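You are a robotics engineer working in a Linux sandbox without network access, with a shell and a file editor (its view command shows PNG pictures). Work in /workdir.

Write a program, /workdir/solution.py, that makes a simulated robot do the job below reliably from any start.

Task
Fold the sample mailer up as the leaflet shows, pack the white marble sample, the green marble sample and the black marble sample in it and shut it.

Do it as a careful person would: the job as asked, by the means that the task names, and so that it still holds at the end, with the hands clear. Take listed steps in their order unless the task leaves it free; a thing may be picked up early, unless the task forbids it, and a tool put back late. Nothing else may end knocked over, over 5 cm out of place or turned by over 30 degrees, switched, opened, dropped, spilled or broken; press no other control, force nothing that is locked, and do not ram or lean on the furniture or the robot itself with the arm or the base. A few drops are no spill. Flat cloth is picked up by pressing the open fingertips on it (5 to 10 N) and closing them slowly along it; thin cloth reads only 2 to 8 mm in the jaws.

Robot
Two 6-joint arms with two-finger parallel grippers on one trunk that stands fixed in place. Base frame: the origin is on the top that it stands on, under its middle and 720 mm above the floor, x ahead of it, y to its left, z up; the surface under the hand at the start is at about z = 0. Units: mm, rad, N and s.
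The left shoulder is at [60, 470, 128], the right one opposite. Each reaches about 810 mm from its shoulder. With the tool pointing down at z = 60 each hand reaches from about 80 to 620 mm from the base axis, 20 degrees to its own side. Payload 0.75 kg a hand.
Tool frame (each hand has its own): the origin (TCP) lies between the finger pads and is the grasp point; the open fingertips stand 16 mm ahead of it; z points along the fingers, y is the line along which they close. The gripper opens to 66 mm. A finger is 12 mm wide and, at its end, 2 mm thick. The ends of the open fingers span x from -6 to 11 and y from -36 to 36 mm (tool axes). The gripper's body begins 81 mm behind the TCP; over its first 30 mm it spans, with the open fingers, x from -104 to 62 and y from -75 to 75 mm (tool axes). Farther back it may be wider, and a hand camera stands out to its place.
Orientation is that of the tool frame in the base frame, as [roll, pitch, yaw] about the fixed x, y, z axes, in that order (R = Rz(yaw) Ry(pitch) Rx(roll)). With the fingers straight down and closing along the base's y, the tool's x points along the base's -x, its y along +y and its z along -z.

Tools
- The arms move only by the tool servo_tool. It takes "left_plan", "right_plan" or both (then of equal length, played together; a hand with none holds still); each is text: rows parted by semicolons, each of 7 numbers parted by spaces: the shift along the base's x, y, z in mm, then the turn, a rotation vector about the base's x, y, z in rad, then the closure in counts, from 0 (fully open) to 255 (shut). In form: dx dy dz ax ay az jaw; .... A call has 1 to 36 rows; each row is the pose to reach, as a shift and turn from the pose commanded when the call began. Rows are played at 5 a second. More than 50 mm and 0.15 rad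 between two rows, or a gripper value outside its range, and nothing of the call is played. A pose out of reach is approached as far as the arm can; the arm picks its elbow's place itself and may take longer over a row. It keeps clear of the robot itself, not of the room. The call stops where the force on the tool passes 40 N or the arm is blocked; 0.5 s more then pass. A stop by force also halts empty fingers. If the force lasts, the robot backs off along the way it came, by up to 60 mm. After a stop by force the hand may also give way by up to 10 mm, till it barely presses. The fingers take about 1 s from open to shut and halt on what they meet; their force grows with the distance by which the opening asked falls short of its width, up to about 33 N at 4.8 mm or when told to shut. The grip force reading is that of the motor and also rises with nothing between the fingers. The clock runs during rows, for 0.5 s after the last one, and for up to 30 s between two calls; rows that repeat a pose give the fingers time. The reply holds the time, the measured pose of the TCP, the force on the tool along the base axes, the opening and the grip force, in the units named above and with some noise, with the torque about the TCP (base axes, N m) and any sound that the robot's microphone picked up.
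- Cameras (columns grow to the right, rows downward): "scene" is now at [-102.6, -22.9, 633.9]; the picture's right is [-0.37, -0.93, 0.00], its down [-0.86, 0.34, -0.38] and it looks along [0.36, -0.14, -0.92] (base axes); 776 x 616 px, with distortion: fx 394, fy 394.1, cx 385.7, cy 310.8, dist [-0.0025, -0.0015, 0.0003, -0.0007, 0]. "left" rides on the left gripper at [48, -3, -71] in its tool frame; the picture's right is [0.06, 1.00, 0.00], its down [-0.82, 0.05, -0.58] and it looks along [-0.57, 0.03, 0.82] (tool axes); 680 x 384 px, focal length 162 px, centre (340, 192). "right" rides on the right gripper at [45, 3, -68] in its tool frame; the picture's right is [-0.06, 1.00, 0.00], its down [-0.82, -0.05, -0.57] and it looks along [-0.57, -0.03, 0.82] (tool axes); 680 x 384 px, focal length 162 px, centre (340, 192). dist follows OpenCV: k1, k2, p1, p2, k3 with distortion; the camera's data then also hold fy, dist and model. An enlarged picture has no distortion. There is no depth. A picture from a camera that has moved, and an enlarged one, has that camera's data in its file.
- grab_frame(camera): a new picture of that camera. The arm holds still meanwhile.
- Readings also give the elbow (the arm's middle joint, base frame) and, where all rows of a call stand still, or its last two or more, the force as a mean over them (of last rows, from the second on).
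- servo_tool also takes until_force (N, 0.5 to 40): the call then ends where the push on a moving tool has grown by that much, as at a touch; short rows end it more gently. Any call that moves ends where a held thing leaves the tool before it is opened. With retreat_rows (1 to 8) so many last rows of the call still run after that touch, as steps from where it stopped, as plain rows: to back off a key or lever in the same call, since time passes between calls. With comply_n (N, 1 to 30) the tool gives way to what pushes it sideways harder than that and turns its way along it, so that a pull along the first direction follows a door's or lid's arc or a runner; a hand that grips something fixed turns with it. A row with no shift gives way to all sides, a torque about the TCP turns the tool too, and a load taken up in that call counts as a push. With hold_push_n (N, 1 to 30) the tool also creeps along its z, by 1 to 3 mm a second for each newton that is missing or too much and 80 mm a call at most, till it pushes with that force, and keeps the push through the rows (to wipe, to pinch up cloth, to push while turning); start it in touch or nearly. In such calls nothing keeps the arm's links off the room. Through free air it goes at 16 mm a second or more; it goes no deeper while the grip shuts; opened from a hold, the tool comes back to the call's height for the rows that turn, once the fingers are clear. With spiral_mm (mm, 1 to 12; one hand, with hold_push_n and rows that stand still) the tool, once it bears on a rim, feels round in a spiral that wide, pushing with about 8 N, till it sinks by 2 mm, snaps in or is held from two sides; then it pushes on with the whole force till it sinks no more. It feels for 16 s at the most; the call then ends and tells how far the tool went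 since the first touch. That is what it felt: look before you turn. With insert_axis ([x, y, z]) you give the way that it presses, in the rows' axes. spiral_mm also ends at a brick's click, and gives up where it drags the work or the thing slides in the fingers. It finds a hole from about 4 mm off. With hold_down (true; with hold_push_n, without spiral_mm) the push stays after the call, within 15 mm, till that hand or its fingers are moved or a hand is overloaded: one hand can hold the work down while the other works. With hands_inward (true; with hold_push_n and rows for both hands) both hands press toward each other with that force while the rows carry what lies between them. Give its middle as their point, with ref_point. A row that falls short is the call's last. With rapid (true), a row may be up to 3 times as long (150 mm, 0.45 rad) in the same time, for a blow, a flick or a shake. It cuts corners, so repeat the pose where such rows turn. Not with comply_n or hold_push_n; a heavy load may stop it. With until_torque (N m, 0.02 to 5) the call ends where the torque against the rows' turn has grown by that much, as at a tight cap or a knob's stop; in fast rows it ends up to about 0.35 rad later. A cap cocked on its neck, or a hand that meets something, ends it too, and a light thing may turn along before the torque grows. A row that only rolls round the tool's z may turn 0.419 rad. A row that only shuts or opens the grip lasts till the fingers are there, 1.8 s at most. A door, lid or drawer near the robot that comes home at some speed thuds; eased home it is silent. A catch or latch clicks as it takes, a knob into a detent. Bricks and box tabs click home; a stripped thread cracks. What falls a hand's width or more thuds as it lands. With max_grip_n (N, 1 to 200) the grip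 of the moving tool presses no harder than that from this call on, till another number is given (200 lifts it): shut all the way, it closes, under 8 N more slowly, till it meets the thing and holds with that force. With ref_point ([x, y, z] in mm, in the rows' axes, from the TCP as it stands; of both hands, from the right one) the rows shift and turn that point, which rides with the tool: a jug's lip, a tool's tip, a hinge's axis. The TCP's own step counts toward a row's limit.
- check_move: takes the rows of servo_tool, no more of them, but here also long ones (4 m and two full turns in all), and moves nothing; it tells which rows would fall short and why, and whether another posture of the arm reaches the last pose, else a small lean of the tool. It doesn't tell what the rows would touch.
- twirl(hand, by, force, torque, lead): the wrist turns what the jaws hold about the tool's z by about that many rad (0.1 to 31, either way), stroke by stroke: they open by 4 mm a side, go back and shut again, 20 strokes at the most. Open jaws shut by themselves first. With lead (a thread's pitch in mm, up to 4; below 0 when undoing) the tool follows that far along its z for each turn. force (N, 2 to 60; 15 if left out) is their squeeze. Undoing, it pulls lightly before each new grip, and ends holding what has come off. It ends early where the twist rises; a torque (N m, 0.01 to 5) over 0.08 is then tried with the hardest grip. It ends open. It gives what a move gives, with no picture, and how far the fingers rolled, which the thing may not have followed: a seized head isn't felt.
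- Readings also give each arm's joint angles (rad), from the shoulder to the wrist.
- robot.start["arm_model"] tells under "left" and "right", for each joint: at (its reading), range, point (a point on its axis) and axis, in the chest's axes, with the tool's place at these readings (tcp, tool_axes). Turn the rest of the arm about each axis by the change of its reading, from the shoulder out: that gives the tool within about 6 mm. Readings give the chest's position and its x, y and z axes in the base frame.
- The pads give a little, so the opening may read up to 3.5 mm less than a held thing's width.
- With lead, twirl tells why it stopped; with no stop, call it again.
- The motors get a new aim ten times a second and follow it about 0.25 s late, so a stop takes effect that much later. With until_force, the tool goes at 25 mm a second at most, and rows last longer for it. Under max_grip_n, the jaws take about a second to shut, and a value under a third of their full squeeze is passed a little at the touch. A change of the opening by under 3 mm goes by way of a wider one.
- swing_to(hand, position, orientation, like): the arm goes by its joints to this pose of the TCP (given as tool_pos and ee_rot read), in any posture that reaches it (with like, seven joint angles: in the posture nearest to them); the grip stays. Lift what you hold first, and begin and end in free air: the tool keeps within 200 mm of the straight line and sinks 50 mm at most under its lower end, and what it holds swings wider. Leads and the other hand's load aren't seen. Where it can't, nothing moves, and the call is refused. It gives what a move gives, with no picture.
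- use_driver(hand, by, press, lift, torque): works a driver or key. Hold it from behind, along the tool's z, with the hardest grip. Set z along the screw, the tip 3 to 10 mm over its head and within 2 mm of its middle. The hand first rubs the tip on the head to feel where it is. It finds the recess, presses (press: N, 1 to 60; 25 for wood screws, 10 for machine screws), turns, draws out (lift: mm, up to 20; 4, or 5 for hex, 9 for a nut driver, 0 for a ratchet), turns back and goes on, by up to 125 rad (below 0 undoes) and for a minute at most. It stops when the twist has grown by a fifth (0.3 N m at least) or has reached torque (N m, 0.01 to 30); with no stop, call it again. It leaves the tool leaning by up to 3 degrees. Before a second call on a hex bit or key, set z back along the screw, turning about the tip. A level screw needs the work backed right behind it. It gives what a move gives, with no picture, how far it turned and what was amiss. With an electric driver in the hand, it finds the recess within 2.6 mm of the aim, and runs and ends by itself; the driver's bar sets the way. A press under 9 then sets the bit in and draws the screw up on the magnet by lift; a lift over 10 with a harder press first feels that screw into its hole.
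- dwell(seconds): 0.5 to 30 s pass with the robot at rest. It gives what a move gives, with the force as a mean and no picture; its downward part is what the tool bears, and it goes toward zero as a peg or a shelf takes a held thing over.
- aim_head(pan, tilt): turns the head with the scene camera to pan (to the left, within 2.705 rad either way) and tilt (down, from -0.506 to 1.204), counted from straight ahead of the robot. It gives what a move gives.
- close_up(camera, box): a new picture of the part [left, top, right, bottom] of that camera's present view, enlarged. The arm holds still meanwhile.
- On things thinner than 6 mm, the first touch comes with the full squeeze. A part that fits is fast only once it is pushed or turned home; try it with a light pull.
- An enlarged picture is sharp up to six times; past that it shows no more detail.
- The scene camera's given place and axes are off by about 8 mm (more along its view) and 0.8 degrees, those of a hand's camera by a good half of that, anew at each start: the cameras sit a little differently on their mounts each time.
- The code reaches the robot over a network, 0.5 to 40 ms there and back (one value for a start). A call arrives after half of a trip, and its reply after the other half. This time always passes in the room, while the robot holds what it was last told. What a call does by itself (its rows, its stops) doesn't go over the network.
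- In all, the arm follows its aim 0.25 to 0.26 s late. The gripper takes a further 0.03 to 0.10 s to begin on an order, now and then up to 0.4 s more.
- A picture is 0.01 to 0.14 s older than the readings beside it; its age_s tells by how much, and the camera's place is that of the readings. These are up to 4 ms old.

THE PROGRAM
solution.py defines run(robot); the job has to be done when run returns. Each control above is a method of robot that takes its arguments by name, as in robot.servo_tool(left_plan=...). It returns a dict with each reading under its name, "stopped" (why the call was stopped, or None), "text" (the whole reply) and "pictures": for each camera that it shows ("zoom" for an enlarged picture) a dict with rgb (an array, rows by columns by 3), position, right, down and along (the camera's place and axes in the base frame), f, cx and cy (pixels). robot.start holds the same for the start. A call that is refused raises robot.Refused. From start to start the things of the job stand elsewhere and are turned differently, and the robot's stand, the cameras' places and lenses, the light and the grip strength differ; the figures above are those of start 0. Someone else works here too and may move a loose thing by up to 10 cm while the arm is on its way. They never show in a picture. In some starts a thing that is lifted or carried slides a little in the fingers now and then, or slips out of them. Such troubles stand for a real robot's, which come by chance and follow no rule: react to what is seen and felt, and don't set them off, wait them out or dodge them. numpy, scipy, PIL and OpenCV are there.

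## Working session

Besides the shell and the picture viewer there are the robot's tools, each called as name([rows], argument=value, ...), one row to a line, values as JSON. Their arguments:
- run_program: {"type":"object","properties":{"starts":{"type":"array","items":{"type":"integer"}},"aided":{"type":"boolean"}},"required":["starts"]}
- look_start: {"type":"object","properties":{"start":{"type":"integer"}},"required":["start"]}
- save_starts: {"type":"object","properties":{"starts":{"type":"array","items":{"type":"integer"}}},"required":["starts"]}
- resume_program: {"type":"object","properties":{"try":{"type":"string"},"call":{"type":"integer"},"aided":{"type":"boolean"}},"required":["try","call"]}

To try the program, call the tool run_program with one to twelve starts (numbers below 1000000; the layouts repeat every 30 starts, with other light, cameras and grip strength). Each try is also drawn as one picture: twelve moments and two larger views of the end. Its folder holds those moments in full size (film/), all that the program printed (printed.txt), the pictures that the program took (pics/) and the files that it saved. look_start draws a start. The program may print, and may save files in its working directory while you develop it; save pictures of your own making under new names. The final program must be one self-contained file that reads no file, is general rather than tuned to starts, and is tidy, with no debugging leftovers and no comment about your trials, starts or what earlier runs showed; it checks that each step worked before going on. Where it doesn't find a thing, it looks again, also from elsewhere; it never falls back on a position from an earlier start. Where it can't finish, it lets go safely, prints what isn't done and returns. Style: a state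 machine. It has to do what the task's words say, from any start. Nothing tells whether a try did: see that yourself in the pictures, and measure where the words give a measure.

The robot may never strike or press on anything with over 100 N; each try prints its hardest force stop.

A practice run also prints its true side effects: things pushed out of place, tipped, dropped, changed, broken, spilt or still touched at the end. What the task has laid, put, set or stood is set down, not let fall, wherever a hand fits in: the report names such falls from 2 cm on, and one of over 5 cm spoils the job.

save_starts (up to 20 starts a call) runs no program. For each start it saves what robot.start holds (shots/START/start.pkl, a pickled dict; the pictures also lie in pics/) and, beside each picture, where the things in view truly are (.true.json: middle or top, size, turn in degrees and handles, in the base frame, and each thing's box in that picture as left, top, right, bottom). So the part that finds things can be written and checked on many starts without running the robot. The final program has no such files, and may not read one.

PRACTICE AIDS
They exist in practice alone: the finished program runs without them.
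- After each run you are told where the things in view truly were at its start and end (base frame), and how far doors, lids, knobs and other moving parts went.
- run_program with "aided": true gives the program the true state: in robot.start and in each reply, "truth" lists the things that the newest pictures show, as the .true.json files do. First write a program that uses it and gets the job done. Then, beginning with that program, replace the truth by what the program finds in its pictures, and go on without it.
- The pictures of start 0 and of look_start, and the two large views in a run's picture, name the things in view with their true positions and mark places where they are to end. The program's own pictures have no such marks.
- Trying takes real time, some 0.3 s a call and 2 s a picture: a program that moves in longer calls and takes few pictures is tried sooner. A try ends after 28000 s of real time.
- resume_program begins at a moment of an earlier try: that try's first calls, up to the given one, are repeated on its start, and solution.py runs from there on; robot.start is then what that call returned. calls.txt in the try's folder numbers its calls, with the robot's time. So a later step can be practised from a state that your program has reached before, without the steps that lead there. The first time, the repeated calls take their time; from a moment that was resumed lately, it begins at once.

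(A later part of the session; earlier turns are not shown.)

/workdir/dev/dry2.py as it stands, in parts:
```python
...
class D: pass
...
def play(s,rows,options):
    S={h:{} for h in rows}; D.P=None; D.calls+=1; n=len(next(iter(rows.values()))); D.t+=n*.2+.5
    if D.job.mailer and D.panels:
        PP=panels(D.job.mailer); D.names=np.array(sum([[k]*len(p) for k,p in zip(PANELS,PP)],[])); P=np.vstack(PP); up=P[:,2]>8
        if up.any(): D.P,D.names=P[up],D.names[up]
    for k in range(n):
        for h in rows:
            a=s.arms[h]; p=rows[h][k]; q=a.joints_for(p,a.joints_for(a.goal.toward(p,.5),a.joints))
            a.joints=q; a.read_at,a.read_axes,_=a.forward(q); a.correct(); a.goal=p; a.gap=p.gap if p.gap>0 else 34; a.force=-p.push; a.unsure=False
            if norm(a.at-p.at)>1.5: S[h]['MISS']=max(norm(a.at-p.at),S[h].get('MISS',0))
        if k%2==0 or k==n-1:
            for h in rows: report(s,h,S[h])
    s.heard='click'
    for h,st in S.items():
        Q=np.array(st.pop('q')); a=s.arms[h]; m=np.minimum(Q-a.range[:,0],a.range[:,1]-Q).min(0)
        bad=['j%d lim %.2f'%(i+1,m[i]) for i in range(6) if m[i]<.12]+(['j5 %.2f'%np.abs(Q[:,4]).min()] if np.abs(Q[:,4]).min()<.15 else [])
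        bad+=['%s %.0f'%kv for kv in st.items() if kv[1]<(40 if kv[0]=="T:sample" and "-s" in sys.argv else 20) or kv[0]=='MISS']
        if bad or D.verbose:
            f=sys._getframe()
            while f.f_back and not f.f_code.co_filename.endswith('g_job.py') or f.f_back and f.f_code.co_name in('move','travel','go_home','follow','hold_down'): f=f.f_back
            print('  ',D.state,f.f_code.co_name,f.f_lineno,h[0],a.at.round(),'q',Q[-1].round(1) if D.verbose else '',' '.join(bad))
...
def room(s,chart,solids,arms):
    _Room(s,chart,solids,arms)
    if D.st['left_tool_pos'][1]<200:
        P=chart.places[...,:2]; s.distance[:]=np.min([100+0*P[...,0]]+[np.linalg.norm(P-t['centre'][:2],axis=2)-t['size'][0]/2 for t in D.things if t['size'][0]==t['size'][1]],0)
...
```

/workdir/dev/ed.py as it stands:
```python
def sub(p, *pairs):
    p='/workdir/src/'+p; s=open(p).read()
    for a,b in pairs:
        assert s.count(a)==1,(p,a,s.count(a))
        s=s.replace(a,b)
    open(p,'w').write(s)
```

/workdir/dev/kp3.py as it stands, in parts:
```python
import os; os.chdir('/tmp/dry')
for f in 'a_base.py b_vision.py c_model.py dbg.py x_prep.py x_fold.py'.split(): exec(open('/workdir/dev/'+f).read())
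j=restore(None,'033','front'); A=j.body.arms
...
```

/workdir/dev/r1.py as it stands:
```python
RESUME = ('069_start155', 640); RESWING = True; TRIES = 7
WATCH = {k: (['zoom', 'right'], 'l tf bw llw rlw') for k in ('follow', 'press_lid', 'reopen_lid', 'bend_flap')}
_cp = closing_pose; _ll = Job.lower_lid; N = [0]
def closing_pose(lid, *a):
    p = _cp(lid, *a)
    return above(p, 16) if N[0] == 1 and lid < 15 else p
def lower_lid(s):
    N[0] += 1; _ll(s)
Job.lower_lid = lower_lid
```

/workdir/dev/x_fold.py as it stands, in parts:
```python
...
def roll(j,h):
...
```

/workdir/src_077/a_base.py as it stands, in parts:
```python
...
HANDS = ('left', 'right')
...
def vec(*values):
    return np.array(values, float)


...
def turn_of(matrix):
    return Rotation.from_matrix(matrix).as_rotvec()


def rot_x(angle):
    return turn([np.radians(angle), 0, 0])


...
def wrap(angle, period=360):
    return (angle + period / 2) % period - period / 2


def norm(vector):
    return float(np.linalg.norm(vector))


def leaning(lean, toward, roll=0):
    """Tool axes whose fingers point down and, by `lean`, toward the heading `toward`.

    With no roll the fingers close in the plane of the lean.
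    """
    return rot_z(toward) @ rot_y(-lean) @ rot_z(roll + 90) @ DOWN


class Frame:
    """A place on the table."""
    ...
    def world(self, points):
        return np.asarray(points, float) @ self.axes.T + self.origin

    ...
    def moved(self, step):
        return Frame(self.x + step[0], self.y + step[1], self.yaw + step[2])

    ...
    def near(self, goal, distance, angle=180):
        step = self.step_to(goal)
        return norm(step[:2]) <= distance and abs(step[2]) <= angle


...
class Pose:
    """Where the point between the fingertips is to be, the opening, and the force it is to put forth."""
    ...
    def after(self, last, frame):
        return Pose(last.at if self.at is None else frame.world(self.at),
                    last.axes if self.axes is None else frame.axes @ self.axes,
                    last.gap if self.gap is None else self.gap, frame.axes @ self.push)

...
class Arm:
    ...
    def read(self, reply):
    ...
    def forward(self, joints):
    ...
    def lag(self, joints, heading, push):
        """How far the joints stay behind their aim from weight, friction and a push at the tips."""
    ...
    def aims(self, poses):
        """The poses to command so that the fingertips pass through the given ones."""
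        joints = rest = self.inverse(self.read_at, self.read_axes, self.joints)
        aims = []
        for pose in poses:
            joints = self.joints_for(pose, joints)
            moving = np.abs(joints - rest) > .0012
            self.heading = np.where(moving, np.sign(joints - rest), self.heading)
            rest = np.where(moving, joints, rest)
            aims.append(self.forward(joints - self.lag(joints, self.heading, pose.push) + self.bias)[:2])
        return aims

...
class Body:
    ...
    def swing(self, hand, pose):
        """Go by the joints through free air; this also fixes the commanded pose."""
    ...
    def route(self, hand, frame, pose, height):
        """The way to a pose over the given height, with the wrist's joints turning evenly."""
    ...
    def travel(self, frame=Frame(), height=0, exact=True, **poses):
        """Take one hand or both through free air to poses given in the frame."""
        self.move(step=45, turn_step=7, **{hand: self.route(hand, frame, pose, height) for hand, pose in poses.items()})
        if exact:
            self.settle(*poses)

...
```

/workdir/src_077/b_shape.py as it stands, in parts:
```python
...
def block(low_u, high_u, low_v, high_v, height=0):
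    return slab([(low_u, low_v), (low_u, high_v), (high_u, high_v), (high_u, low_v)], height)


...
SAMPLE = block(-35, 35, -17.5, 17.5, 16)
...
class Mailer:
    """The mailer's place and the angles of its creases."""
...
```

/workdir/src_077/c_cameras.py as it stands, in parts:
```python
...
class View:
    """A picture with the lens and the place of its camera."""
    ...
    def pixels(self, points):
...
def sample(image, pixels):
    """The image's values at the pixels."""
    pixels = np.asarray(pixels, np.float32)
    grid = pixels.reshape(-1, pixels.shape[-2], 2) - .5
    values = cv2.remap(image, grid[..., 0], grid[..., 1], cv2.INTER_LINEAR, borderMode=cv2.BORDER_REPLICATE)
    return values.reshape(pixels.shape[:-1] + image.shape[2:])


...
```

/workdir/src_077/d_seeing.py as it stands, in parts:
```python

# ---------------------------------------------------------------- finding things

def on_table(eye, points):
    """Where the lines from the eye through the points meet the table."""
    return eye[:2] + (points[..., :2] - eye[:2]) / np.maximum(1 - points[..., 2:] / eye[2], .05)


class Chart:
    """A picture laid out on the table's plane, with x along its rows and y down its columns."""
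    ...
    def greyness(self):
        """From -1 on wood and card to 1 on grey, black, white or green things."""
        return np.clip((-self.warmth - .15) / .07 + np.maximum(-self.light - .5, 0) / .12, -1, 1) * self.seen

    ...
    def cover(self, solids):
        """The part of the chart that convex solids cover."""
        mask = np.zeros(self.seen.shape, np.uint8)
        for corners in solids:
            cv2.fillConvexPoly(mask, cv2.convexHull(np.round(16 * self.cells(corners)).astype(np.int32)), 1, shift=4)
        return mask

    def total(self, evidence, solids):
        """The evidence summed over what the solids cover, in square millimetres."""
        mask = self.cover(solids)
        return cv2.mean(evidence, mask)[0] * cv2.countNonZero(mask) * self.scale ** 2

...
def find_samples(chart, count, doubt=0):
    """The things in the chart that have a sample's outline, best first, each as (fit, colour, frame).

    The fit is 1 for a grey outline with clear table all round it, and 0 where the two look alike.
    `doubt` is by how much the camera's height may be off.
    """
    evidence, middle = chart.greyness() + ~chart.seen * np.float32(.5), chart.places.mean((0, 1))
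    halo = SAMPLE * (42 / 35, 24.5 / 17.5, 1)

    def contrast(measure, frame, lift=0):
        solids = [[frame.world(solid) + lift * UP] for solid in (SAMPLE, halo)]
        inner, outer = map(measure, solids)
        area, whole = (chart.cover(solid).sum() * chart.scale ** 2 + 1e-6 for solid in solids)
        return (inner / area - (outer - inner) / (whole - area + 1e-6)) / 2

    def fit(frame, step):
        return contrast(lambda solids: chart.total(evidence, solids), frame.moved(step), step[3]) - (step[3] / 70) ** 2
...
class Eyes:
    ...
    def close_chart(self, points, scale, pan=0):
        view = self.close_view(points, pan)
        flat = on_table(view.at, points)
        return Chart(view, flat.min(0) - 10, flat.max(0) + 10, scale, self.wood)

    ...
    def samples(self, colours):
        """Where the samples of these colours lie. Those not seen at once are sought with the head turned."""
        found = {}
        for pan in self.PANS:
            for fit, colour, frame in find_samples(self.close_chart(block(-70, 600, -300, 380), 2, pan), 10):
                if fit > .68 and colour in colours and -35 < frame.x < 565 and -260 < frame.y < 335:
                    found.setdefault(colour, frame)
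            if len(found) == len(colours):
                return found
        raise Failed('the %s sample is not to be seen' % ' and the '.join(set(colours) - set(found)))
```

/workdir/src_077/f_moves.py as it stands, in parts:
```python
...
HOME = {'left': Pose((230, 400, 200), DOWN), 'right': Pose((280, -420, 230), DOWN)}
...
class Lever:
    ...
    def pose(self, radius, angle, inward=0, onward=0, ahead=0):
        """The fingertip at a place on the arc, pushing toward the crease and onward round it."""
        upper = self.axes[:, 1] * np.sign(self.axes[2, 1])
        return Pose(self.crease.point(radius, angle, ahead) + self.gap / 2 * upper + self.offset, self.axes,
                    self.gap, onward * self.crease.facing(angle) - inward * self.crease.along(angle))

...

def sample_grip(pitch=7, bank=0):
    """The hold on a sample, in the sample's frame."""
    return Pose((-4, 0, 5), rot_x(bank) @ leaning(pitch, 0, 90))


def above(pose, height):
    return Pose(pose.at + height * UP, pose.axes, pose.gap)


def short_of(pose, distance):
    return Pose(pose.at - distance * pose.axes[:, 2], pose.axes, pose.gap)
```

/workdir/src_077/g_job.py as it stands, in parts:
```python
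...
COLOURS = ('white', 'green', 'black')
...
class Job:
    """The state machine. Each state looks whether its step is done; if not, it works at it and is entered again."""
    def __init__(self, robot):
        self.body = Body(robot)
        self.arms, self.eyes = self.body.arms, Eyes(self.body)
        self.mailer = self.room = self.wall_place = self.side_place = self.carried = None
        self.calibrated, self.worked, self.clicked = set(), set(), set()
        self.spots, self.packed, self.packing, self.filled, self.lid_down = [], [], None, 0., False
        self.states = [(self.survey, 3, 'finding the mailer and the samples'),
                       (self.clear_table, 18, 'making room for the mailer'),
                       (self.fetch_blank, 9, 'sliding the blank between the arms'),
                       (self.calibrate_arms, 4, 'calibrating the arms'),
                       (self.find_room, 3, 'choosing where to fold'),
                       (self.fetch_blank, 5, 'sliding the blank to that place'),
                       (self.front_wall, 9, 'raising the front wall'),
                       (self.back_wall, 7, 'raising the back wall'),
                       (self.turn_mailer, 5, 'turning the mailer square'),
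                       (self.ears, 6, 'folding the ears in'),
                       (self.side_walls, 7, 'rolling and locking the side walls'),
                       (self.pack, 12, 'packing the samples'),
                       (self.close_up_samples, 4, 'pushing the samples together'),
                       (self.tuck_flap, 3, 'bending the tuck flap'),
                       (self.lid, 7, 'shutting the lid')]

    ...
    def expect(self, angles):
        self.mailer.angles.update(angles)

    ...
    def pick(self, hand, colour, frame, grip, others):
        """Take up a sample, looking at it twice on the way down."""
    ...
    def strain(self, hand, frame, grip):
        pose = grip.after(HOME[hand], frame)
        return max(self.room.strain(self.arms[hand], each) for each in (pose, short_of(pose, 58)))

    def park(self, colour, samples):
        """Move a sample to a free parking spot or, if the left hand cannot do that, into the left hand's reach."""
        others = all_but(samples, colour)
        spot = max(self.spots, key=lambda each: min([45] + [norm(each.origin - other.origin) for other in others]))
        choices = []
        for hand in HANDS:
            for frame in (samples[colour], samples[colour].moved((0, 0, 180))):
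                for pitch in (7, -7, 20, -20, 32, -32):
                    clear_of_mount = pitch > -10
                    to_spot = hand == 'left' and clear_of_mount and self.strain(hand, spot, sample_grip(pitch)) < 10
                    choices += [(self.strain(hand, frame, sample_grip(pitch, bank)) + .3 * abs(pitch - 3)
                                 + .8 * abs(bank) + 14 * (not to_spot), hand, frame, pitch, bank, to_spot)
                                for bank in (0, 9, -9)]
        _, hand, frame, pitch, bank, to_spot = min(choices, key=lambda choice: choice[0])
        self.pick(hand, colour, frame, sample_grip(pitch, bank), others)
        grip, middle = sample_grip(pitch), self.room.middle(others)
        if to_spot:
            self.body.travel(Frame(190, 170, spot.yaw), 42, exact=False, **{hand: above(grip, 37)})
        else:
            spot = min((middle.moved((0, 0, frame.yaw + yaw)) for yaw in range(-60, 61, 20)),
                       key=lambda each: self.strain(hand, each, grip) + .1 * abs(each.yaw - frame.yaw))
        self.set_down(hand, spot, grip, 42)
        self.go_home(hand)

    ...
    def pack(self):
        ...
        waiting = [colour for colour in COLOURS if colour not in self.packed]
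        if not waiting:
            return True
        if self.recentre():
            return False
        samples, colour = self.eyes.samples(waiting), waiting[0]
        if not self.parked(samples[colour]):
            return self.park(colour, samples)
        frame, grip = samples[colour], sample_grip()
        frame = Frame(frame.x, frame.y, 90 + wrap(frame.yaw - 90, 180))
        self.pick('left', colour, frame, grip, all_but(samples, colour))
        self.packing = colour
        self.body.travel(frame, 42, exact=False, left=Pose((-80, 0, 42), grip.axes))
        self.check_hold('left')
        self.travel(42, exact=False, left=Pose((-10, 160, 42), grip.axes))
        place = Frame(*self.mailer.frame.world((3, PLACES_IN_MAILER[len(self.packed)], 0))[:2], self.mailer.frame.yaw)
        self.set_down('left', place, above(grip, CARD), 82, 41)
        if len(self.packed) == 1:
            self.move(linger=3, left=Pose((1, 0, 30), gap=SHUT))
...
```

```bash
cd /workdir; cat > dev/r2.py <<'E'

def run(robot):
    job = Job(robot); b = job.body; out = open('log.txt', 'w')
    for h in HANDS: b.swing(h, HOME[h])
    arm = b.arms['left']
    for x, y, yaw in ((-2, 362, 92), (-25, 375, 90), (22, 355, 90), (52, 360, 90), (90, 362, 90), (120, 378, 90)):
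        print('==', x, y, yaw, file=out)
        for along in (-4, -20):
            line = []
            for pitch in (7, 20, 32, 44):
              for bank in (0, -9, 9):
                frame = Frame(x, y, yaw); grip = sample_grip(pitch, bank); grip.gap = 58; grip.at[0] = along
                poses = [p.after(arm.goal, Frame()) for p in b.route('left', frame, short_of(grip, 58), 70)] + [p.after(arm.goal, frame) for p in (above(grip, 26), grip)]
                at, axes = arm.told
                rows = ['%.3f %.3f %.3f %.4f %.4f %.4f 30' % (*(a - at), *turn_of(r @ axes.T)) for a, r in arm.aims(poses)]
                t = robot.check_move(left_plan='; '.join(rows))['text']
                m = re.search(r'\(row (\d+).*short by ([\d.]+) mm', t)
                line.append('%d/%d:%s' % (pitch, bank, 'r%s-%s' % m.groups() if m else 'ok'))
            print(along, *line, file=out)
    print(t, file=out)
    out.close()
E
./mk r2.py
```

```text
(no output)
```

run_program(starts=[200])

```text
start 200: the program ran to its end; ended at 7 s after 146 calls; force stops 0; side effects: none; picture: runs/080_start200/film.png
truly, at the start (base frame, mm): sample mailer middle [69.0, -249.0, 2.0], turned -60.0 degrees; marble sample middle [228.0, 51.0, 8.0], turned 114.0 degrees; sample mailer inside top [72.0, -247.0, 3.0], turned -60.0 degrees; marble sample middle [354.0, -76.0, 8.0], turned -54.0 degrees; marble sample middle [344.0, 34.0, 8.0], turned 149.0 degrees; tumbler barrel middle [415.0, 425.0, 50.0], turned -90.0 degrees; thumb nut middle [395.0, 315.0, 8.0], turned 90.0 degrees; barrel lid middle [295.0, 315.0, 13.0], turned -90.0 degrees; tumbler frame middle [365.0, 663.0, 48.0], turned -90.0 degrees; leaflet middle [628.0, 640.0, 133.0],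 turned -90.0 degrees; sample mailer right lid wing middle [266.0, -250.0, 2.0], turned to 0.0 degrees (shut 90.0, open 0.0); leaflet middle [561.0, -257.0, 133.0], turned -83.0 degrees; sample mailer right back ear middle [196.0, -303.0, 2.0], turned to 0.0 degrees (shut 90.0, open 0.0); sample mailer right inner wall middle [159.0, -407.0, 2.0], turned to 0.0 degrees (shut 90.0, open 0.0); sample mailer right wall top middle [143.0, -379.0, 2.0], turned to 0.0 degrees (shut 90.0, open 0.0); sample mailer right outer wall middle [127.0, -351.0, 2.0], turned to -0.0 degrees (shut 90.0, open 0.0)
truly, at the end (base frame, mm): sample mailer middle [69.0, -249.0, 2.0], turned -60.0 degrees; marble sample middle [228.0, 51.0, 8.0], turned 114.0 degrees; sample mailer inside top [72.0, -247.0, 3.0], turned -60.0 degrees; marble sample middle [354.0, -76.0, 8.0], turned -54.0 degrees; marble sample middle [344.0, 34.0, 8.0], turned 149.0 degrees; barrel lid middle [295.0, 315.0, 13.0], turned -90.0 degrees; tumbler barrel middle [415.0, 425.0, 50.0], turned -90.0 degrees; sample mailer right inner wall middle [159.0, -407.0, 2.0], turned to 0.0 degrees (shut 90.0, open 0.0); thumb nut middle [395.0, 315.0, 8.0], turned 90.0 degrees; sample mailer right wall top middle [143.0, -379.0, 2.0], turned to 0.0 degrees (shut 90.0, open 0.0); sample mailer right back ear middle [196.0, -303.0, 2.0], turned to 0.0 degrees (shut 90.0, open 0.0); sample mailer right outer wall middle [127.0, -351.0, 2.0], turned to -0.0 degrees (shut 90.0, open 0.0); sample mailer right lid wing middle [266.0, -250.0, 2.0], turned to 0.0 degrees (shut 90.0, open 0.0); sample mailer right front ear middle [50.0, -386.0, 2.0], turned to -0.0 degrees (shut 90.0, open 0.0); sample mailer back wall middle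 [143.0, -207.0, 2.0], turned to -0.0 degrees (shut 90.0, open 0.0); leaflet middle [561.0, -257.0, 133.0], turned -83.0 degrees
truly, parts that move: sample mailer right lid wing turns from 90 (shut) to 0 (open) degrees: 0 at the start, 0 to 0 on the way, 0 at the end; sample mailer right back ear turns from 90 (shut) to 0 (open) degrees: 0 at the start, 0 to 0 on the way, 0 at the end; sample mailer right inner wall turns from 90 (shut) to 0 (open) degrees: 0 at the start, 0 to 0 on the way, 0 at the end; sample mailer right wall top turns from 90 (shut) to 0 (open) degrees: 0 at the start, 0 to 0 on the way, 0 at the end; sample mailer right outer wall turns from 90 (shut) to 0 (open) degrees: -0 at the start, -0 to -0 on the way, -0 at the end; sample mailer lid turns from 90 (shut) to 0 (open) degrees: -0 at the start, -0 to -0 on the way, -0 at the end; sample mailer tuck flap turns from 90 (shut) to 0 (open) degrees: -0 at the start, -0 to -0 on the way, -0 at the end; sample mailer right front ear turns from 90 (shut) to 0 (open) degrees: -0 at the start, -0 to -0 on the way, -0 at the end
```

```bash
cd /workdir; cut -c1-900 $(ls -d runs/*_start200 | tail -1)/log.txt
```

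```text
== -2 362 92
-4 7/0:r7-44.0 7/-9:r7-34.0 7/9:r6-7.0 20/0:r9-18.0 20/-9:r9-16.0 20/9:r9-18.0 32/0:r9-11.0 32/-9:r9-11.0 32/9:r9-10.0 44/0:r9-6.0 44/-9:r9-8.0 44/9:r9-8.0
-20 7/0:r10-25.0 7/-9:r10-16.0 7/9:r9-6.0 20/0:ok 20/-9:ok 20/9:ok 32/0:ok 32/-9:ok 32/9:ok 44/0:ok 44/-9:ok 44/9:ok
== -25 375 90
-4 7/0:r7-49.0 7/-9:r7-38.0 7/9:r6-9.0 20/0:r7-51.0 20/-9:r9-21.0 20/9:r6-9.0 32/0:r9-15.0 32/-9:r9-14.0 32/9:r9-17.0 44/0:r9-12.0 44/-9:r9-10.0 44/9:r9-13.0
-20 7/0:r7-50.0 7/-9:r7-35.0 7/9:r6-9.0 20/0:r10-16.0 20/-9:ok 20/9:r7-51.0 32/0:ok 32/-9:ok 32/9:ok 44/0:ok 44/-9:ok 44/9:ok
== 22 355 90
-4 7/0:r9-11.0 7/-9:r9-12.0 7/9:r9-6.0 20/0:ok 20/-9:ok 20/9:ok 32/0:ok 32/-9:ok 32/9:ok 44/0:ok 44/-9:ok 44/9:ok
-20 7/0:ok 7/-9:ok 7/9:ok 20/0:ok 20/-9:ok 20/9:ok 32/0:ok 32/-9:ok 32/9:ok 44/0:ok 44/-9:ok 44/9:ok
== 52 360 90
-4 7/0:r9-15.0 7/-9:r9-11.0 7/9:r9-26.0 20/0:r9-6.0 20/-9:r9-4.0 20/9:r9-6.0 32/0:r9-3.0 32/-9:ok 32/9:r10-23.0 44/0:ok 44/-9:ok 44/9:ok
-20 7/0:ok 7/-9:ok 7/9:ok 20/0:ok 20/-9:ok 20/9:ok 32/0:ok 32/-9:ok 32/9:ok 44/0:ok 44/-9:ok 44/9:ok
== 90 362 90
-4 7/0:r7-4.0 7/-9:r7-10.0 7/9:r9-31.0 20/0:r9-13.0 20/-9:r9-15.0 20/9:r9-12.0 32/0:r9-8.0 32/-9:r9-8.0 32/9:r9-7.0 44/0:r9-5.0 44/-9:r9-7.0 44/9:r9-7.0
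-20 7/0:r10-22.0 7/-9:r10-28.0 7/9:r10-14.0 20/0:ok 20/-9:ok 20/9:ok 32/0:ok 32/-9:ok 32/9:ok 44/0:ok 44/-9:ok 44/9:ok
== 120 378 90
-4 7/0:r7-19.0 7/-9:r7-24.0 7/9:r7-11.0 20/0:r9-22.0 20/-9:r9-30.0 20/9:r9-21.0 32/0:r9-13.0 32/-9:r9-13.0 32/9:r9-13.0 44/0:r9-9.0 44/-9:r9-10.0 44/9:r9-9.0
-20 7/0:r9-20.0 7/-9:r9-34.0 7/9:r9-8.0 20/0:r10-19.0 20/-9:r9-5.0 20/9:ok 32/0:ok 32/-9:ok 32/9:ok 44/0:ok 44/-9:ok 44/9:ok
every row is in reach
```

```bash
cd /workdir/dev; cat > /tmp/e1.py <<'E'
from ed import sub
sub('a_base.py',
("""            aims.append(self.forward(joints - self.lag(joints, self.heading, pose.push) + self.bias)[:2])
""",
"""            aim = joints - self.lag(joints, self.heading, pose.push) + self.bias
            aim[5] = np.clip(aim[5], *self.range[5] + (.15, -.15))
            aims.append(self.forward(aim)[:2])
"""),
('''"""The poses to command so that the fingertips pass through the given ones."""''',
 '''"""The poses to command so that the fingertips pass through the given ones, as far as the wrist can roll."""'''))
sub('d_seeing.py',
("""        found = {}
        for pan in self.PANS:
            for fit, colour, frame in find_samples(self.close_chart(block(-70, 600, -300, 380), 2, pan), 10):
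                if fit > .68 and colour in colours and -35 < frame.x < 565 and -260 < frame.y < 335:
                    found.setdefault(colour, frame)
""",
"""        found, mount = {}, Frame(*self.body.arms['left'].points[0][:2])
        for pan in self.PANS:
            for fit, colour, frame in find_samples(self.close_chart(block(-70, 600, -300, 410), 2, pan), 10):
                on_top = -45 < frame.x < 565 and -260 < frame.y < (385 if frame.x < 215 else 335)
                if fit > .68 and colour in colours and on_top and not frame.near(mount, 105):
                    found.setdefault(colour, frame)
"""))
sub('f_moves.py',
('''def sample_grip(pitch=7, bank=0):
    """The hold on a sample, in the sample's frame."""
    return Pose((-4, 0, 5), rot_x(bank) @ leaning(pitch, 0, 90))
''',
'''def sample_grip(pitch=7, along=-4, bank=0):
    """The hold on a sample, in the sample's frame."""
    return Pose((along, 0, 5), rot_x(bank) @ leaning(pitch, 0, 90))


def leftward(sample):
    """Of a sample's two frames, the one that points to the robot's left."""
    return Frame(sample.x, sample.y, 90 + wrap(sample.yaw - 90, 180))


def holds_on(sample):
    """The ways to hold a sample, as (hand, frame, pitch, along, bank). Beside the left arm's mount there is one."""
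    if sample.x < 170 and sample.y > 322:
        return [('left', leftward(sample), 32, -20, 0)]
    return [(hand, frame, pitch, -4, bank) for hand in HANDS for frame in (sample, sample.moved((0, 0, 180)))
            for pitch in (7, -7, 20, -20, 32, -32) for bank in (0, 9, -9)]
'''))
sub('g_job.py',
("""        choices = []
        for hand in HANDS:
            for frame in (samples[colour], samples[colour].moved((0, 0, 180))):
                for pitch in (7, -7, 20, -20, 32, -32):
                    clear_of_mount = pitch > -10
                    to_spot = hand == 'left' and clear_of_mount and self.strain(hand, spot, sample_grip(pitch)) < 10
                    choices += [(self.strain(hand, frame, sample_grip(pitch, bank)) + .3 * abs(pitch - 3)
                                 + .8 * abs(bank) + 14 * (not to_spot), hand, frame, pitch, bank, to_spot)
                                for bank in (0, 9, -9)]
        _, hand, frame, pitch, bank, to_spot = min(choices, key=lambda choice: choice[0])
        self.pick(hand, colour, frame, sample_grip(pitch, bank), others)
        grip, middle = sample_grip(pitch), self.room.middle(others)
        if to_spot:
            self.body.travel(Frame(190, 170, spot.yaw), 42, exact=False, **{hand: above(grip, 37)})
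        else:
            spot = min((middle.moved((0, 0, frame.yaw + yaw)) for yaw in range(-60, 61, 20)),
                       key=lambda each: self.strain(hand, each, grip) + .1 * abs(each.yaw - frame.yaw))
""",
"""        choices = []
        for hand, frame, pitch, along, bank in holds_on(samples[colour]):
            taking, grip = sample_grip(pitch, along, bank), sample_grip(pitch, along)
            clear_of_mount = pitch > -10
            to_spot = hand == 'left' and clear_of_mount and self.strain(hand, spot, grip) < 10
            cost = self.strain(hand, frame, taking) + .3 * abs(pitch - 3) + .8 * abs(bank) + 14 * (not to_spot)
            choices.append((cost, hand, frame, taking, grip, to_spot))
        _, hand, frame, taking, grip, to_spot = min(choices, key=lambda choice: choice[0])
        self.pick(hand, colour, frame, taking, others)
        if not to_spot:
            spot = min((self.room.middle(others).moved((0, 0, frame.yaw + yaw)) for yaw in range(-60, 61, 20)),
                       key=lambda each: self.strain(hand, each, grip) + .1 * abs(each.yaw - frame.yaw))
        elif not any(frame.near(each, 120) for each in self.spots):
            self.body.travel(Frame(190, 170, spot.yaw), 42, exact=False, **{hand: above(grip, 37)})
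"""),
("""        frame, grip = samples[colour], sample_grip()
        frame = Frame(frame.x, frame.y, 90 + wrap(frame.yaw - 90, 180))
""","""        frame, grip = leftward(samples[colour]), sample_grip()
"""),
("(self.ears, 6,","(self.ears, 8,"))
E
PYTHONPATH=. python3 /tmp/e1.py; cd ..; ./mk; sed -n '538,566p' runs/077_start200/calls.txt | tr '\n' ';'; grep -n "STATE\|FAILED" runs/077_start200/log.txt | sed -n '24,36p'; cd dev; cat > /tmp/t5.py <<'E'
import sys
sys.argv=['x']
src=open('/workdir/dev/dry2.py').read().split("for n in [int(a)")[0]
exec(src)
D.st=pickle.load(open('/workdir/shots/200/start.pkl','rb')); D.leaf=None; D.calls=D.t=0; D.held=None; D.things=[]
class R: start=D.st; Refused=KeyError
for k,(x,y) in ((0,(-2,362)),(1,(52,360)),(2,(120,366)),(0,(-40,350)),(2,(112,166)),(0,(-8,166)),(1,(100,180)),(2,(212,266)),(2,(185,335)),(2,(185,196)),(0,(-40,180))):
    j=D.job=Job(R); D.state='x'; D.verbose=False; D.info=True; D.panels=True
    j.mailer=Mailer(Frame(210,0,0)); j.expect({'back':88,'front':88, **{h+p:a for h in HANDS for p,a in ((' outer',90),(' top',82),(' inner',98),(' front ear',90),(' back ear',90))}})
    j.room=object.__new__(Room); j.room.low=vec(-200,-640); j.room.scale=4; j.room.distance=np.full((300,300),100.)
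    j.spots=[Frame(x0,266,90) for x0 in (-8,52,112)]; j.calibrated=set(HANDS)
    D.S=dict(zip(COLOURS,j.spots)); D.S[COLOURS[k]]=Frame(x,y,91)
    for h in HANDS: j.body.swing(h,HOME[h])
    print('==',x,y); j.park(COLOURS[k],dict(D.S)); print('   ->',D.S[COLOURS[k]].origin)
E
python3 /tmp/t5.py
```

```text
538 915.6 s servo_tool;539 921.8 s servo_tool;540 923.2 s servo_tool;541 923.2 s close_up;542 923.9 s close_up;543 924.6 s close_up;544 924.6 s close_up;545 930.5 s servo_tool;546 930.5 s grab_frame;547 931.9 s servo_tool;548 931.9 s grab_frame;549 933.3 s servo_tool;550 934.2 s servo_tool;551 935.1 s servo_tool;552 939.7 s servo_tool;553 940.5 s swing_to;554 940.5 s close_up;555 941.1 s close_up;556 941.2 s close_up;557 943.6 s aim_head;558 943.6 s grab_frame;559 943.7 s close_up;560 946.3 s aim_head;561 946.3 s grab_frame;562 946.4 s close_up;563 948.7 s aim_head;564 948.7 s grab_frame;565 948.8 s close_up;566 949.4 s close_up;69:#357 t0 STATE turn_mailer cpu 29
71:#373 t0 STATE ears cpu 30
76:#395 t0 STATE ears cpu 31
81:#427 t0 STATE ears cpu 33
83:#437 t0 STATE side_walls cpu 33
86:#439 t0 STATE side_walls cpu 34
89:#465 t0 STATE side_walls cpu 35
92:#501 t0 STATE side_walls cpu 36
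94:#541 t0 STATE pack cpu 37
100:#548 t0 FAILED look_closely:1326<pick:1340<pack:1753 the white sample is not where it was seen
101:#548 t0 STATE pack cpu 39
107:#562 t0 FAILED pack:1748 the white sample is not to be seen
108:#562 t0 STATE pack cpu 42
== -2 362
   pick left white [ -2. 362.   0.] yaw 91 z [ 0.5  0.  -0.8] strain 0
   -> [ -8. 266.   0.]
== 52 360
   pick left green [ 52. 360.   0.] yaw 91 z [ 0.5  0.  -0.8] strain 0
   -> [ 52. 266.   0.]
== 120 366
   pick left black [120. 366.   0.] yaw 91 z [ 0.5  0.  -0.8] strain 0
   -> [112. 266.   0.]
== -40 350
   pick left white [-40. 350.   0.] yaw 91 z [ 0.5  0.  -0.8] strain 0
   -> [ -8. 266.   0.]
== 112 166
   pick left black [112. 166.   0.] yaw 91 z [ 0.1  0.  -1. ] strain 0
   -> [112. 266.   0.]
== -8 166
   pick left white [ -8. 166.   0.] yaw 91 z [-0.1  0.  -1. ] strain 0
   -> [ -8. 266.   0.]
== 100 180
   pick left green [100. 180.   0.] yaw 91 z [ 0.1  0.  -1. ] strain 0
   -> [ 52. 266.   0.]
== 212 266
   pick left black [212. 266.   0.] yaw 91 z [ 0.1  0.  -1. ] strain 0
   -> [112. 266.   0.]
== 185 335
   pick left black [185. 335.   0.] yaw 91 z [ 0.1  0.  -1. ] strain 0
   -> [112. 266.   0.]
== 185 196
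   pick left black [185. 196.   0.] yaw 91 z [ 0.1  0.  -1. ] strain 0
   -> [112. 266.   0.]
== -40 180
   pick left white [-40. 180.   0.] yaw 271 z [ 0.1  0.  -1. ] strain 0
   -> [ -8. 266.   0.]
```

```bash
cd /workdir; echo "RESUME = ('077_start200', 548); RESWING = True" > dev/r1.py; ./mk dbg2.py r1.py
```

```text
(no output)
```

resume_program(try="077_start200", call=553, aided=true)

```text
start 200: the program ran to its end; ended at 1057 s after 143 calls; force stops 1, the hardest at 40 N; side effects: none; picture: runs/081_start200/film.png
truly, at the start (base frame, mm): sample mailer middle [69.0, -249.0, 2.0], turned -60.0 degrees; marble sample middle [228.0, 51.0, 8.0], turned 114.0 degrees; sample mailer inside top [72.0, -247.0, 3.0], turned -60.0 degrees; marble sample middle [354.0, -76.0, 8.0], turned -54.0 degrees; marble sample middle [344.0, 34.0, 8.0], turned 149.0 degrees; tumbler barrel middle [415.0, 425.0, 50.0], turned -90.0 degrees; thumb nut middle [395.0, 315.0, 8.0], turned 90.0 degrees; barrel lid middle [295.0, 315.0, 13.0], turned -90.0 degrees; tumbler frame middle [365.0, 663.0, 48.0], turned -90.0 degrees; leaflet middle [628.0, 640.0, 133.0], turned -90.0 degrees; sample mailer right lid wing middle [266.0, -250.0, 2.0], turned to 0.0 degrees (shut 90.0, open 0.0); leaflet middle [561.0, -257.0, 133.0], turned -83.0 degrees; sample mailer right back ear middle [196.0, -303.0, 2.0], turned to 0.0 degrees (shut 90.0, open 0.0); sample mailer right inner wall middle [159.0, -407.0, 2.0], turned to 0.0 degrees (shut 90.0, open 0.0); sample mailer right wall top middle [143.0, -379.0, 2.0], turned to 0.0 degrees (shut 90.0, open 0.0); sample mailer right outer wall middle [127.0, -351.0, 2.0], turned to -0.0 degrees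 (shut 90.0, open 0.0)
truly, at the end (base frame, mm): sample mailer middle [209.0, 3.0, 2.0], turned -88.0 degrees; marble sample middle [-2.0, 363.0, 8.0], turned 92.0 degrees; sample mailer inside top [213.0, 3.0, 3.0], turned -88.0 degrees; marble sample middle [120.0, 273.0, 8.0], turned -88.0 degrees; marble sample middle [58.0, 274.0, 8.0], turned -88.0 degrees; barrel lid middle [295.0, 315.0, 13.0], turned -90.0 degrees; tumbler barrel middle [415.0, 425.0, 50.0], turned -90.0 degrees; thumb nut middle [395.0, 315.0, 8.0], turned 90.0 degrees; bearing block middle [240.0, 585.0, 14.0], turned -93.0 degrees; sample mailer left lid wing middle [274.0, 103.0, 115.0], turned to 0.2 degrees (shut 90.0, open 0.0); bearing block middle [240.0, 645.0, 14.0], turned -80.0 degrees; sample mailer left wall top middle [207.0, 88.0, 60.0], turned to 80.0 degrees (shut 90.0, open 0.0); sample mailer left outer wall middle [207.0, 91.0, 31.0], turned to 89.6 degrees (shut 90.0, open 0.0); sample mailer right lid wing middle [280.0, -93.0, 115.0], turned to 0.2 degrees (shut 90.0, open 0.0); leaflet middle [561.0, -257.0, 133.0], turned -83.0 degrees; sample mailer left inner wall middle [207.0, 84.0, 32.0], turned to 99.2 degrees (shut 90.0, open 0.0)
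truly, parts that move: sample mailer right lid wing turns from 90 (shut) to 0 (open) degrees: 0 at the start, 0 to 0.2 on the way, 0.2 at the end; sample mailer right back ear turns from 90 (shut) to 0 (open) degrees: 0 at the start, -16.2 to 129.9 on the way, 89.4 at the end; sample mailer right inner wall turns from 90 (shut) to 0 (open) degrees: 0 at the start, 0 to 109.7 on the way, 96.9 at the end; sample mailer right wall top turns from 90 (shut) to 0 (open) degrees: 0 at the start, -0.2 to 97.9 on the way, 82.3 at the end; sample mailer right outer wall turns from 90 (shut) to 0 (open) degrees: -0 at the start, -0.2 to 90 on the way, 89.5 at the end; sample mailer lid turns from 90 (shut) to 0 (open) degrees: -0 at the start, -0.1 to 7.5 on the way, 0.8 at the end; sample mailer tuck flap turns from 90 (shut) to 0 (open) degrees: -0 at the start, -7.8 to 30.9 on the way, 0.9 at the end; sample mailer right front ear turns from 90 (shut) to 0 (open) degrees: -0 at the start, -51.8 to 139.3 on the way, 89.5 at the end
Not done: packing the samples; pushing the samples together; bending the tuck flap; shutting the lid (the white sample is not to be seen).
```

```bash
cd /workdir; head -30 runs/081_start200/log.txt | cut -c1-260; ls runs/081_start200/pics | head -20 | tr '\n' ' '
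```

```text
#550 t942 STATE pack cpu 1
#551 t942   look (209.5 -0.7 1.8) bare 0 b=84
#551 t942      true (209.0 3.0 2.0) lbe=90 lfe=90 liw=99 low=90 lwt=80
#552 t942   grey 0
#553 t942   samples green 0.95 (119.6 270.6 92.1) black 0.93 (56.5 271.2 92.2) white 0.59 (-3.0 360.5 91.6) black 0.55 (107.7 396.0 42.5)
#553 t942      true (-2.0 363.0 92.0) (120.0 273.0 -88.0) (58.0 274.0 -88.0)
#556 t946   samples green 0.94 (118.3 272.2 91.3) black 0.94 (55.6 272.7 91.5) white 0.60 (-4.5 362.6 92.2)
#556 t946      true (-2.0 363.0 92.0) (120.0 273.0 -88.0) (58.0 274.0 -88.0)
#559 t948   samples green 0.95 (121.3 270.0 91.8) black 0.94 (58.2 270.4 91.3) white 0.58 (-1.8 360.0 92.3) white 0.55 (482.4 -223.9 94.9)
#559 t948      true (-2.0 363.0 92.0) (120.0 273.0 -88.0) (58.0 274.0 -88.0)
#559 t948 FAILED pack:1761 the white sample is not to be seen
#559 t948 STATE pack cpu 6
#562 t951   look (209.5 -0.7 1.8) bare 0 b=84
#562 t951      true (209.0 3.0 2.0) lbe=90 low=90 lwt=80
#563 t951   grey 0
#564 t951   samples green 0.95 (119.6 270.8 92.1) black 0.93 (56.6 271.2 92.2) white 0.58 (-3.0 360.9 91.3) black 0.55 (109.7 398.0 42.7)
#564 t951      true (-2.0 363.0 92.0) (120.0 273.0 -88.0) (58.0 274.0 -88.0)
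#567 t954   samples green 0.94 (118.3 272.0 91.6) black 0.94 (55.7 272.8 91.2) white 0.59 (-4.8 362.4 91.6)
#567 t954      true (-2.0 363.0 92.0) (120.0 273.0 -88.0) (58.0 274.0 -88.0)
#570 t957   samples green 0.95 (121.2 269.8 92.3) black 0.94 (58.2 270.5 92.0) white 0.58 (-1.7 359.9 92.2)
#570 t957      true (-2.0 363.0 92.0) (120.0 273.0 -88.0) (58.0 274.0 -88.0)
#570 t957 FAILED pack:1761 the white sample is not to be seen
#570 t957 STATE pack cpu 11
#573 t960   look (209.6 -0.8 1.8) bare 0 b=84
#573 t960      true (209.0 3.0 2.0) lbe=90 low=90 lwt=80
#574 t960   grey 0
#575 t960   samples green 0.95 (119.6 271.0 91.8) black 0.93 (56.7 271.5 91.7) white 0.59 (-3.2 361.0 92.8) black 0.56 (110.4 398.4 42.5)
#575 t960      true (-2.0 363.0 92.0) (120.0 273.0 -88.0) (58.0 274.0 -88.0)
#578 t964   samples green 0.94 (118.3 272.2 91.4) black 0.94 (55.5 272.9 91.4) white 0.59 (-4.8 362.4 91.6)
#578 t964      true (-2.0 363.0 92.0) (120.0 273.0 -88.0) (58.0 274.0 -88.0)
612_zoom.json 612_zoom.png 613_zoom.json 613_zoom.png 614_zoom.json 614_zoom.png 616_scene.json 616_scene.png 617_zoom.json 617_zoom.png 619_scene.json 619_scene.png 620_zoom.json 620_zoom.png 622_scene.json 622_scene.png 623_zoom.json 623_zoom.png 624_zoom.json 624_zoom.png 
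```

```bash
cd /workdir; cat > /tmp/v.py <<'E'
import glob,json,sys
for f in sorted(glob.glob('/workdir/src/[a-g]_*.py')): exec(compile(open(f).read(),f,'exec'))
import pickle
def pic(f):
    p=json.load(open(f[:-4]+'.json')); p['rgb']=cv2.imread(f)[:,:,::-1].copy(); p.setdefault('f',p.get('fx')); return p
out=[]
for n in (614,617):
    v=View(pic('/workdir/runs/081_start200/pics/%d_zoom.png'%n))
    w=Chart(v,(-70,-300),(600,400),4).wood
    c=Chart(v,(-100,200),(200,480),.75,w)
    out.append(np.hstack([c.rgb[:,:,::-1],np.dstack([(c.greyness()+1)*127]*3),np.dstack([np.clip((c.light+2)*80,0,255)]*3)]))
cv2.imwrite('/workdir/view/a.png',np.vstack(out).astype(np.uint8))
E
python3 /tmp/v.py
```

```text
(no output)
```

View /workdir/view/a.png

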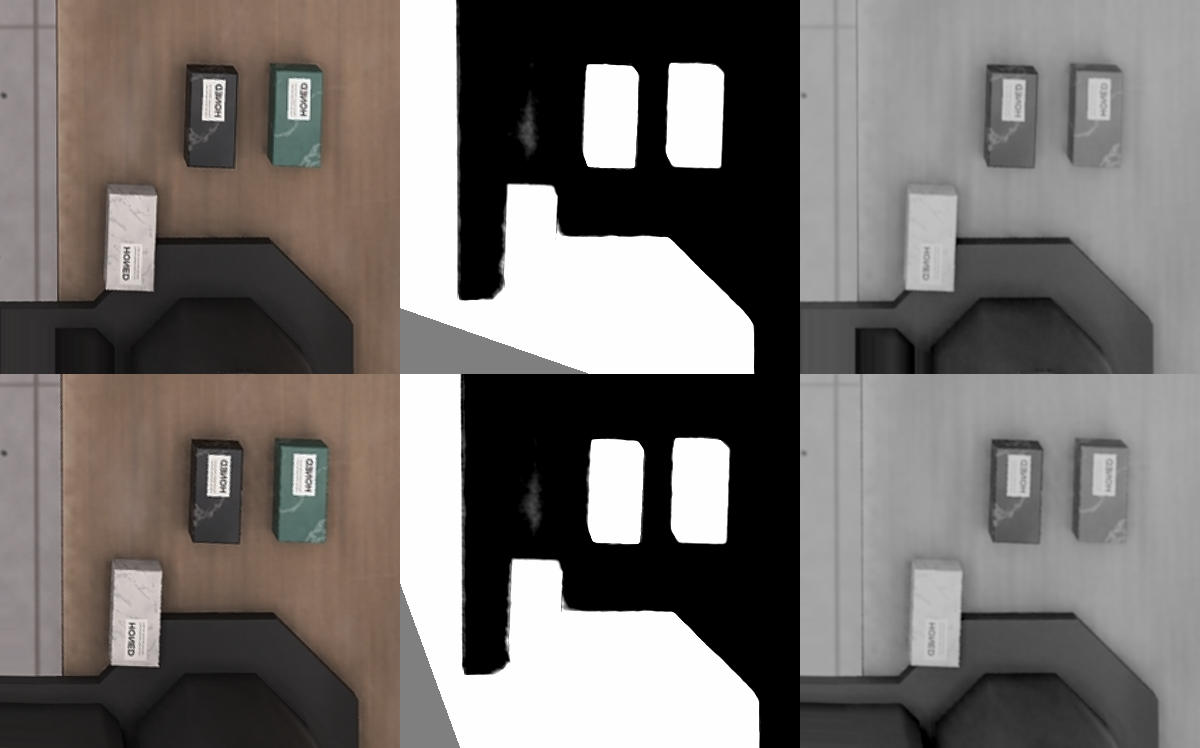

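```bash
cd /workdir/dev; cat > /tmp/e2.py <<'E'
from ed import sub
sub('d_seeing.py',
("""# ---------------------------------------------------------------- finding things

""","""# ---------------------------------------------------------------- finding things

LEFT_MOUNT, MOUNT_PLATE = Frame(60, 470), 115.


"""),
("""    `doubt` is by how much the camera's height may be off.
    \"\"\"
    evidence, middle = chart.greyness() + ~chart.seen * np.float32(.5), chart.places.mean((0, 1))
    halo = SAMPLE * (42 / 35, 24.5 / 17.5, 1)
""","""    The dark plate under the left arm counts for neither. `doubt` is by how much the camera's height may be off.
    \"\"\"
    plate = (np.linalg.norm(chart.places - LEFT_MOUNT.origin, axis=2) < MOUNT_PLATE) & (chart.light < -.3)
    counts = 1 - plate.astype(np.float32)
    evidence = counts * (chart.greyness() + ~chart.seen * np.float32(.5))
    middle, halo = chart.places.mean((0, 1)), SAMPLE * (42 / 35, 24.5 / 17.5, 1)
"""),
("""        area, whole = (chart.cover(solid).sum() * chart.scale ** 2 + 1e-6 for solid in solids)
        return (inner / area - (outer - inner) / (whole - area + 1e-6)) / 2
""","""        area, whole = (chart.total(counts, solid) for solid in solids)
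        return (inner / max(area, 1500) - (outer - inner) / max(whole - area, 700)) / 2
"""),
("""        found, mount = {}, Frame(*self.body.arms['left'].points[0][:2])
""","""        found = {}
"""),
("""                on_top = -45 < frame.x < 565 and -260 < frame.y < (385 if frame.x < 215 else 335)
                if fit > .68 and colour in colours and on_top and not frame.near(mount, 105):
""","""                in_reach = -45 < frame.x < 565 and -260 < frame.y < (385 if frame.x < 215 else 335)
                if fit > .68 and colour in colours and in_reach and not frame.near(LEFT_MOUNT, 100):
"""))
E
PYTHONPATH=. python3 /tmp/e2.py; cd ..; cat > /tmp/v2.py <<'E'
import glob,json,sys,os
for f in sorted(glob.glob('/workdir/src/[a-g]_*.py')): exec(compile(open(f).read(),f,'exec'))
def pic(f):
    p=json.load(open(f[:-4]+'.json')); p['rgb']=cv2.imread(f)[:,:,::-1].copy(); p.setdefault('f',p.get('fx')); return p
def show(tag,c,n=10): print(tag,*['%s %.2f (%.0f %.0f %.0f)'%(k,f,p.x,p.y,p.yaw) for f,k,p in find_samples(c,n) if f>.5])
for n in (614,617,620):
    p=pic('/workdir/runs/081_start200/pics/%d_zoom.png'%n); v=View(p)
    w=Chart(v,(-70,-300),(600,400),4).wood
    show(n,Chart(v,(-80,-310),(610,420),2,w))
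    # paint the white sample dark, and move a painted one about
    for (x,y) in ((-2,363),(52,362),(112,366),(30,345)):
      for col in ((45,45,48),(70,110,100)):
        q=dict(p); q['rgb']=p['rgb'].copy()
        cv2.fillConvexPoly(q['rgb'],cv2.convexHull(np.round(v.pixels(Frame(x,y,90).world(SAMPLE))).astype(np.int32)),col)
        show('   %d %d %s'%(x,y,col[1]),Chart(View(q),(-80,310-120),(250,420),2,w),6)
E
python3 /tmp/v2.py; ls runs/077_start200/pics | grep left | tail -4
```

```text
614 green 0.96 (118 283 91) white 0.95 (-4 373 93) black 0.94 (56 283 91) white 0.53 (472 -208 94) white 0.51 (514 -61 6) white 0.50 (470 -207 91)
   -2 363 45 green 0.96 (118 283 92) black 0.94 (56 283 91) black 0.81 (-3 356 93) white 0.73 (-74 374 90) white 0.70 (-75 223 89) white 0.62 (-74 324 91)
   -2 363 110 green 0.96 (118 283 92) black 0.94 (56 283 91) green 0.78 (-3 355 93) white 0.73 (-74 374 90) white 0.70 (-75 223 89) white 0.62 (-74 324 91)
   52 362 45 green 0.96 (118 283 92) white 0.95 (-4 373 93) black 0.81 (56 282 92) black 0.75 (53 316 96) white 0.73 (-74 374 90) white 0.70 (-75 223 89)
   52 362 110 green 0.96 (118 283 92) white 0.95 (-4 373 93) black 0.80 (56 282 91) white 0.73 (-74 374 90) green 0.73 (53 317 95) white 0.70 (-75 223 89)
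   112 366 45 white 0.95 (-4 373 93) black 0.94 (56 283 91) green 0.89 (118 281 92) black 0.86 (111 367 90) white 0.73 (-74 374 90) green 0.67 (114 329 97)
   112 366 110 white 0.95 (-4 373 93) black 0.94 (56 283 91) green 0.88 (118 281 92) green 0.83 (112 366 89) white 0.73 (-74 374 90) green 0.65 (114 331 97)
   30 345 45 green 0.96 (118 283 92) black 0.81 (55 283 92) white 0.73 (-74 374 90) white 0.70 (-75 223 89) white 0.69 (-5 373 91)
   30 345 110 green 0.96 (118 283 92) black 0.81 (56 283 92) white 0.73 (-74 374 90) white 0.70 (-75 223 89) white 0.69 (-5 373 91)
617 green 0.96 (122 283 91) white 0.95 (-1 374 93) black 0.93 (59 283 91) white 0.55 (475 -203 93)
   -2 363 45 green 0.97 (122 282 91) black 0.93 (59 283 92) black 0.76 (-3 355 92) white 0.73 (-71 376 91) white 0.70 (-73 224 90) white 0.61 (-72 308 90)
   -2 363 110 green 0.97 (122 282 91) black 0.93 (59 283 92) white 0.73 (-71 376 91) green 0.71 (-3 355 92) white 0.70 (-73 224 90) white 0.61 (-72 308 90)
   52 362 45 green 0.97 (122 282 91) white 0.95 (-1 374 93) black 0.78 (59 283 92) white 0.73 (-71 376 91) black 0.71 (55 316 100) white 0.70 (-73 224 90)
   52 362 110 green 0.97 (122 282 91) white 0.95 (-0 374 92) black 0.77 (59 283 92) white 0.73 (-71 376 91) white 0.70 (-73 224 90) green 0.69 (55 319 100)
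   112 366 45 white 0.95 (-1 374 93) black 0.93 (59 283 92) green 0.88 (122 282 92) black 0.87 (111 365 91) white 0.73 (-71 376 91) black 0.63 (115 330 102)
   112 366 110 white 0.95 (-1 374 93) black 0.93 (59 283 92) green 0.86 (122 282 91) white 0.73 (-71 376 91) white 0.70 (-73 224 90) green 0.62 (115 329 102)
   30 345 45 green 0.97 (122 282 91) black 0.80 (59 283 92) white 0.73 (-71 376 91) white 0.70 (-73 224 90) white 0.64 (-1 375 91)
   30 345 110 green 0.97 (122 282 91) black 0.78 (59 283 91) white 0.73 (-71 376 91) white 0.70 (-73 224 90) white 0.61 (-1 374 89)
620 white 0.95 (-7 371 91) green 0.94 (115 280 92) black 0.93 (52 281 91) white 0.55 (512 -62 7) white 0.51 (467 -208 92)
   -2 363 45 green 0.94 (115 280 92) black 0.92 (52 281 92) black 0.76 (-5 355 96)
   -2 363 110 green 0.94 (115 280 92) black 0.92 (52 281 92) green 0.75 (-5 355 96)
   52 362 45 white 0.95 (-7 371 91) green 0.94 (115 280 92) black 0.80 (52 280 91) black 0.74 (52 316 90)
   52 362 110 white 0.95 (-7 371 91) green 0.94 (115 280 92) black 0.80 (52 281 91) green 0.75 (52 319 91)
   112 366 45 white 0.95 (-7 371 91) black 0.93 (111 365 91) green 0.92 (115 279 91) black 0.92 (52 281 92) black 0.64 (112 334 93)
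   112 366 110 white 0.95 (-7 371 91) black 0.92 (52 281 92) green 0.90 (114 279 92) green 0.89 (112 365 90) green 0.62 (113 331 92)
   30 345 45 green 0.94 (115 280 92) black 0.79 (52 281 91) white 0.70 (-7 372 91)
   30 345 110 green 0.94 (115 280 92) black 0.80 (52 281 90) white 0.68 (-8 371 91)
599_left.json
599_left.png
601_left.json
601_left.png
```

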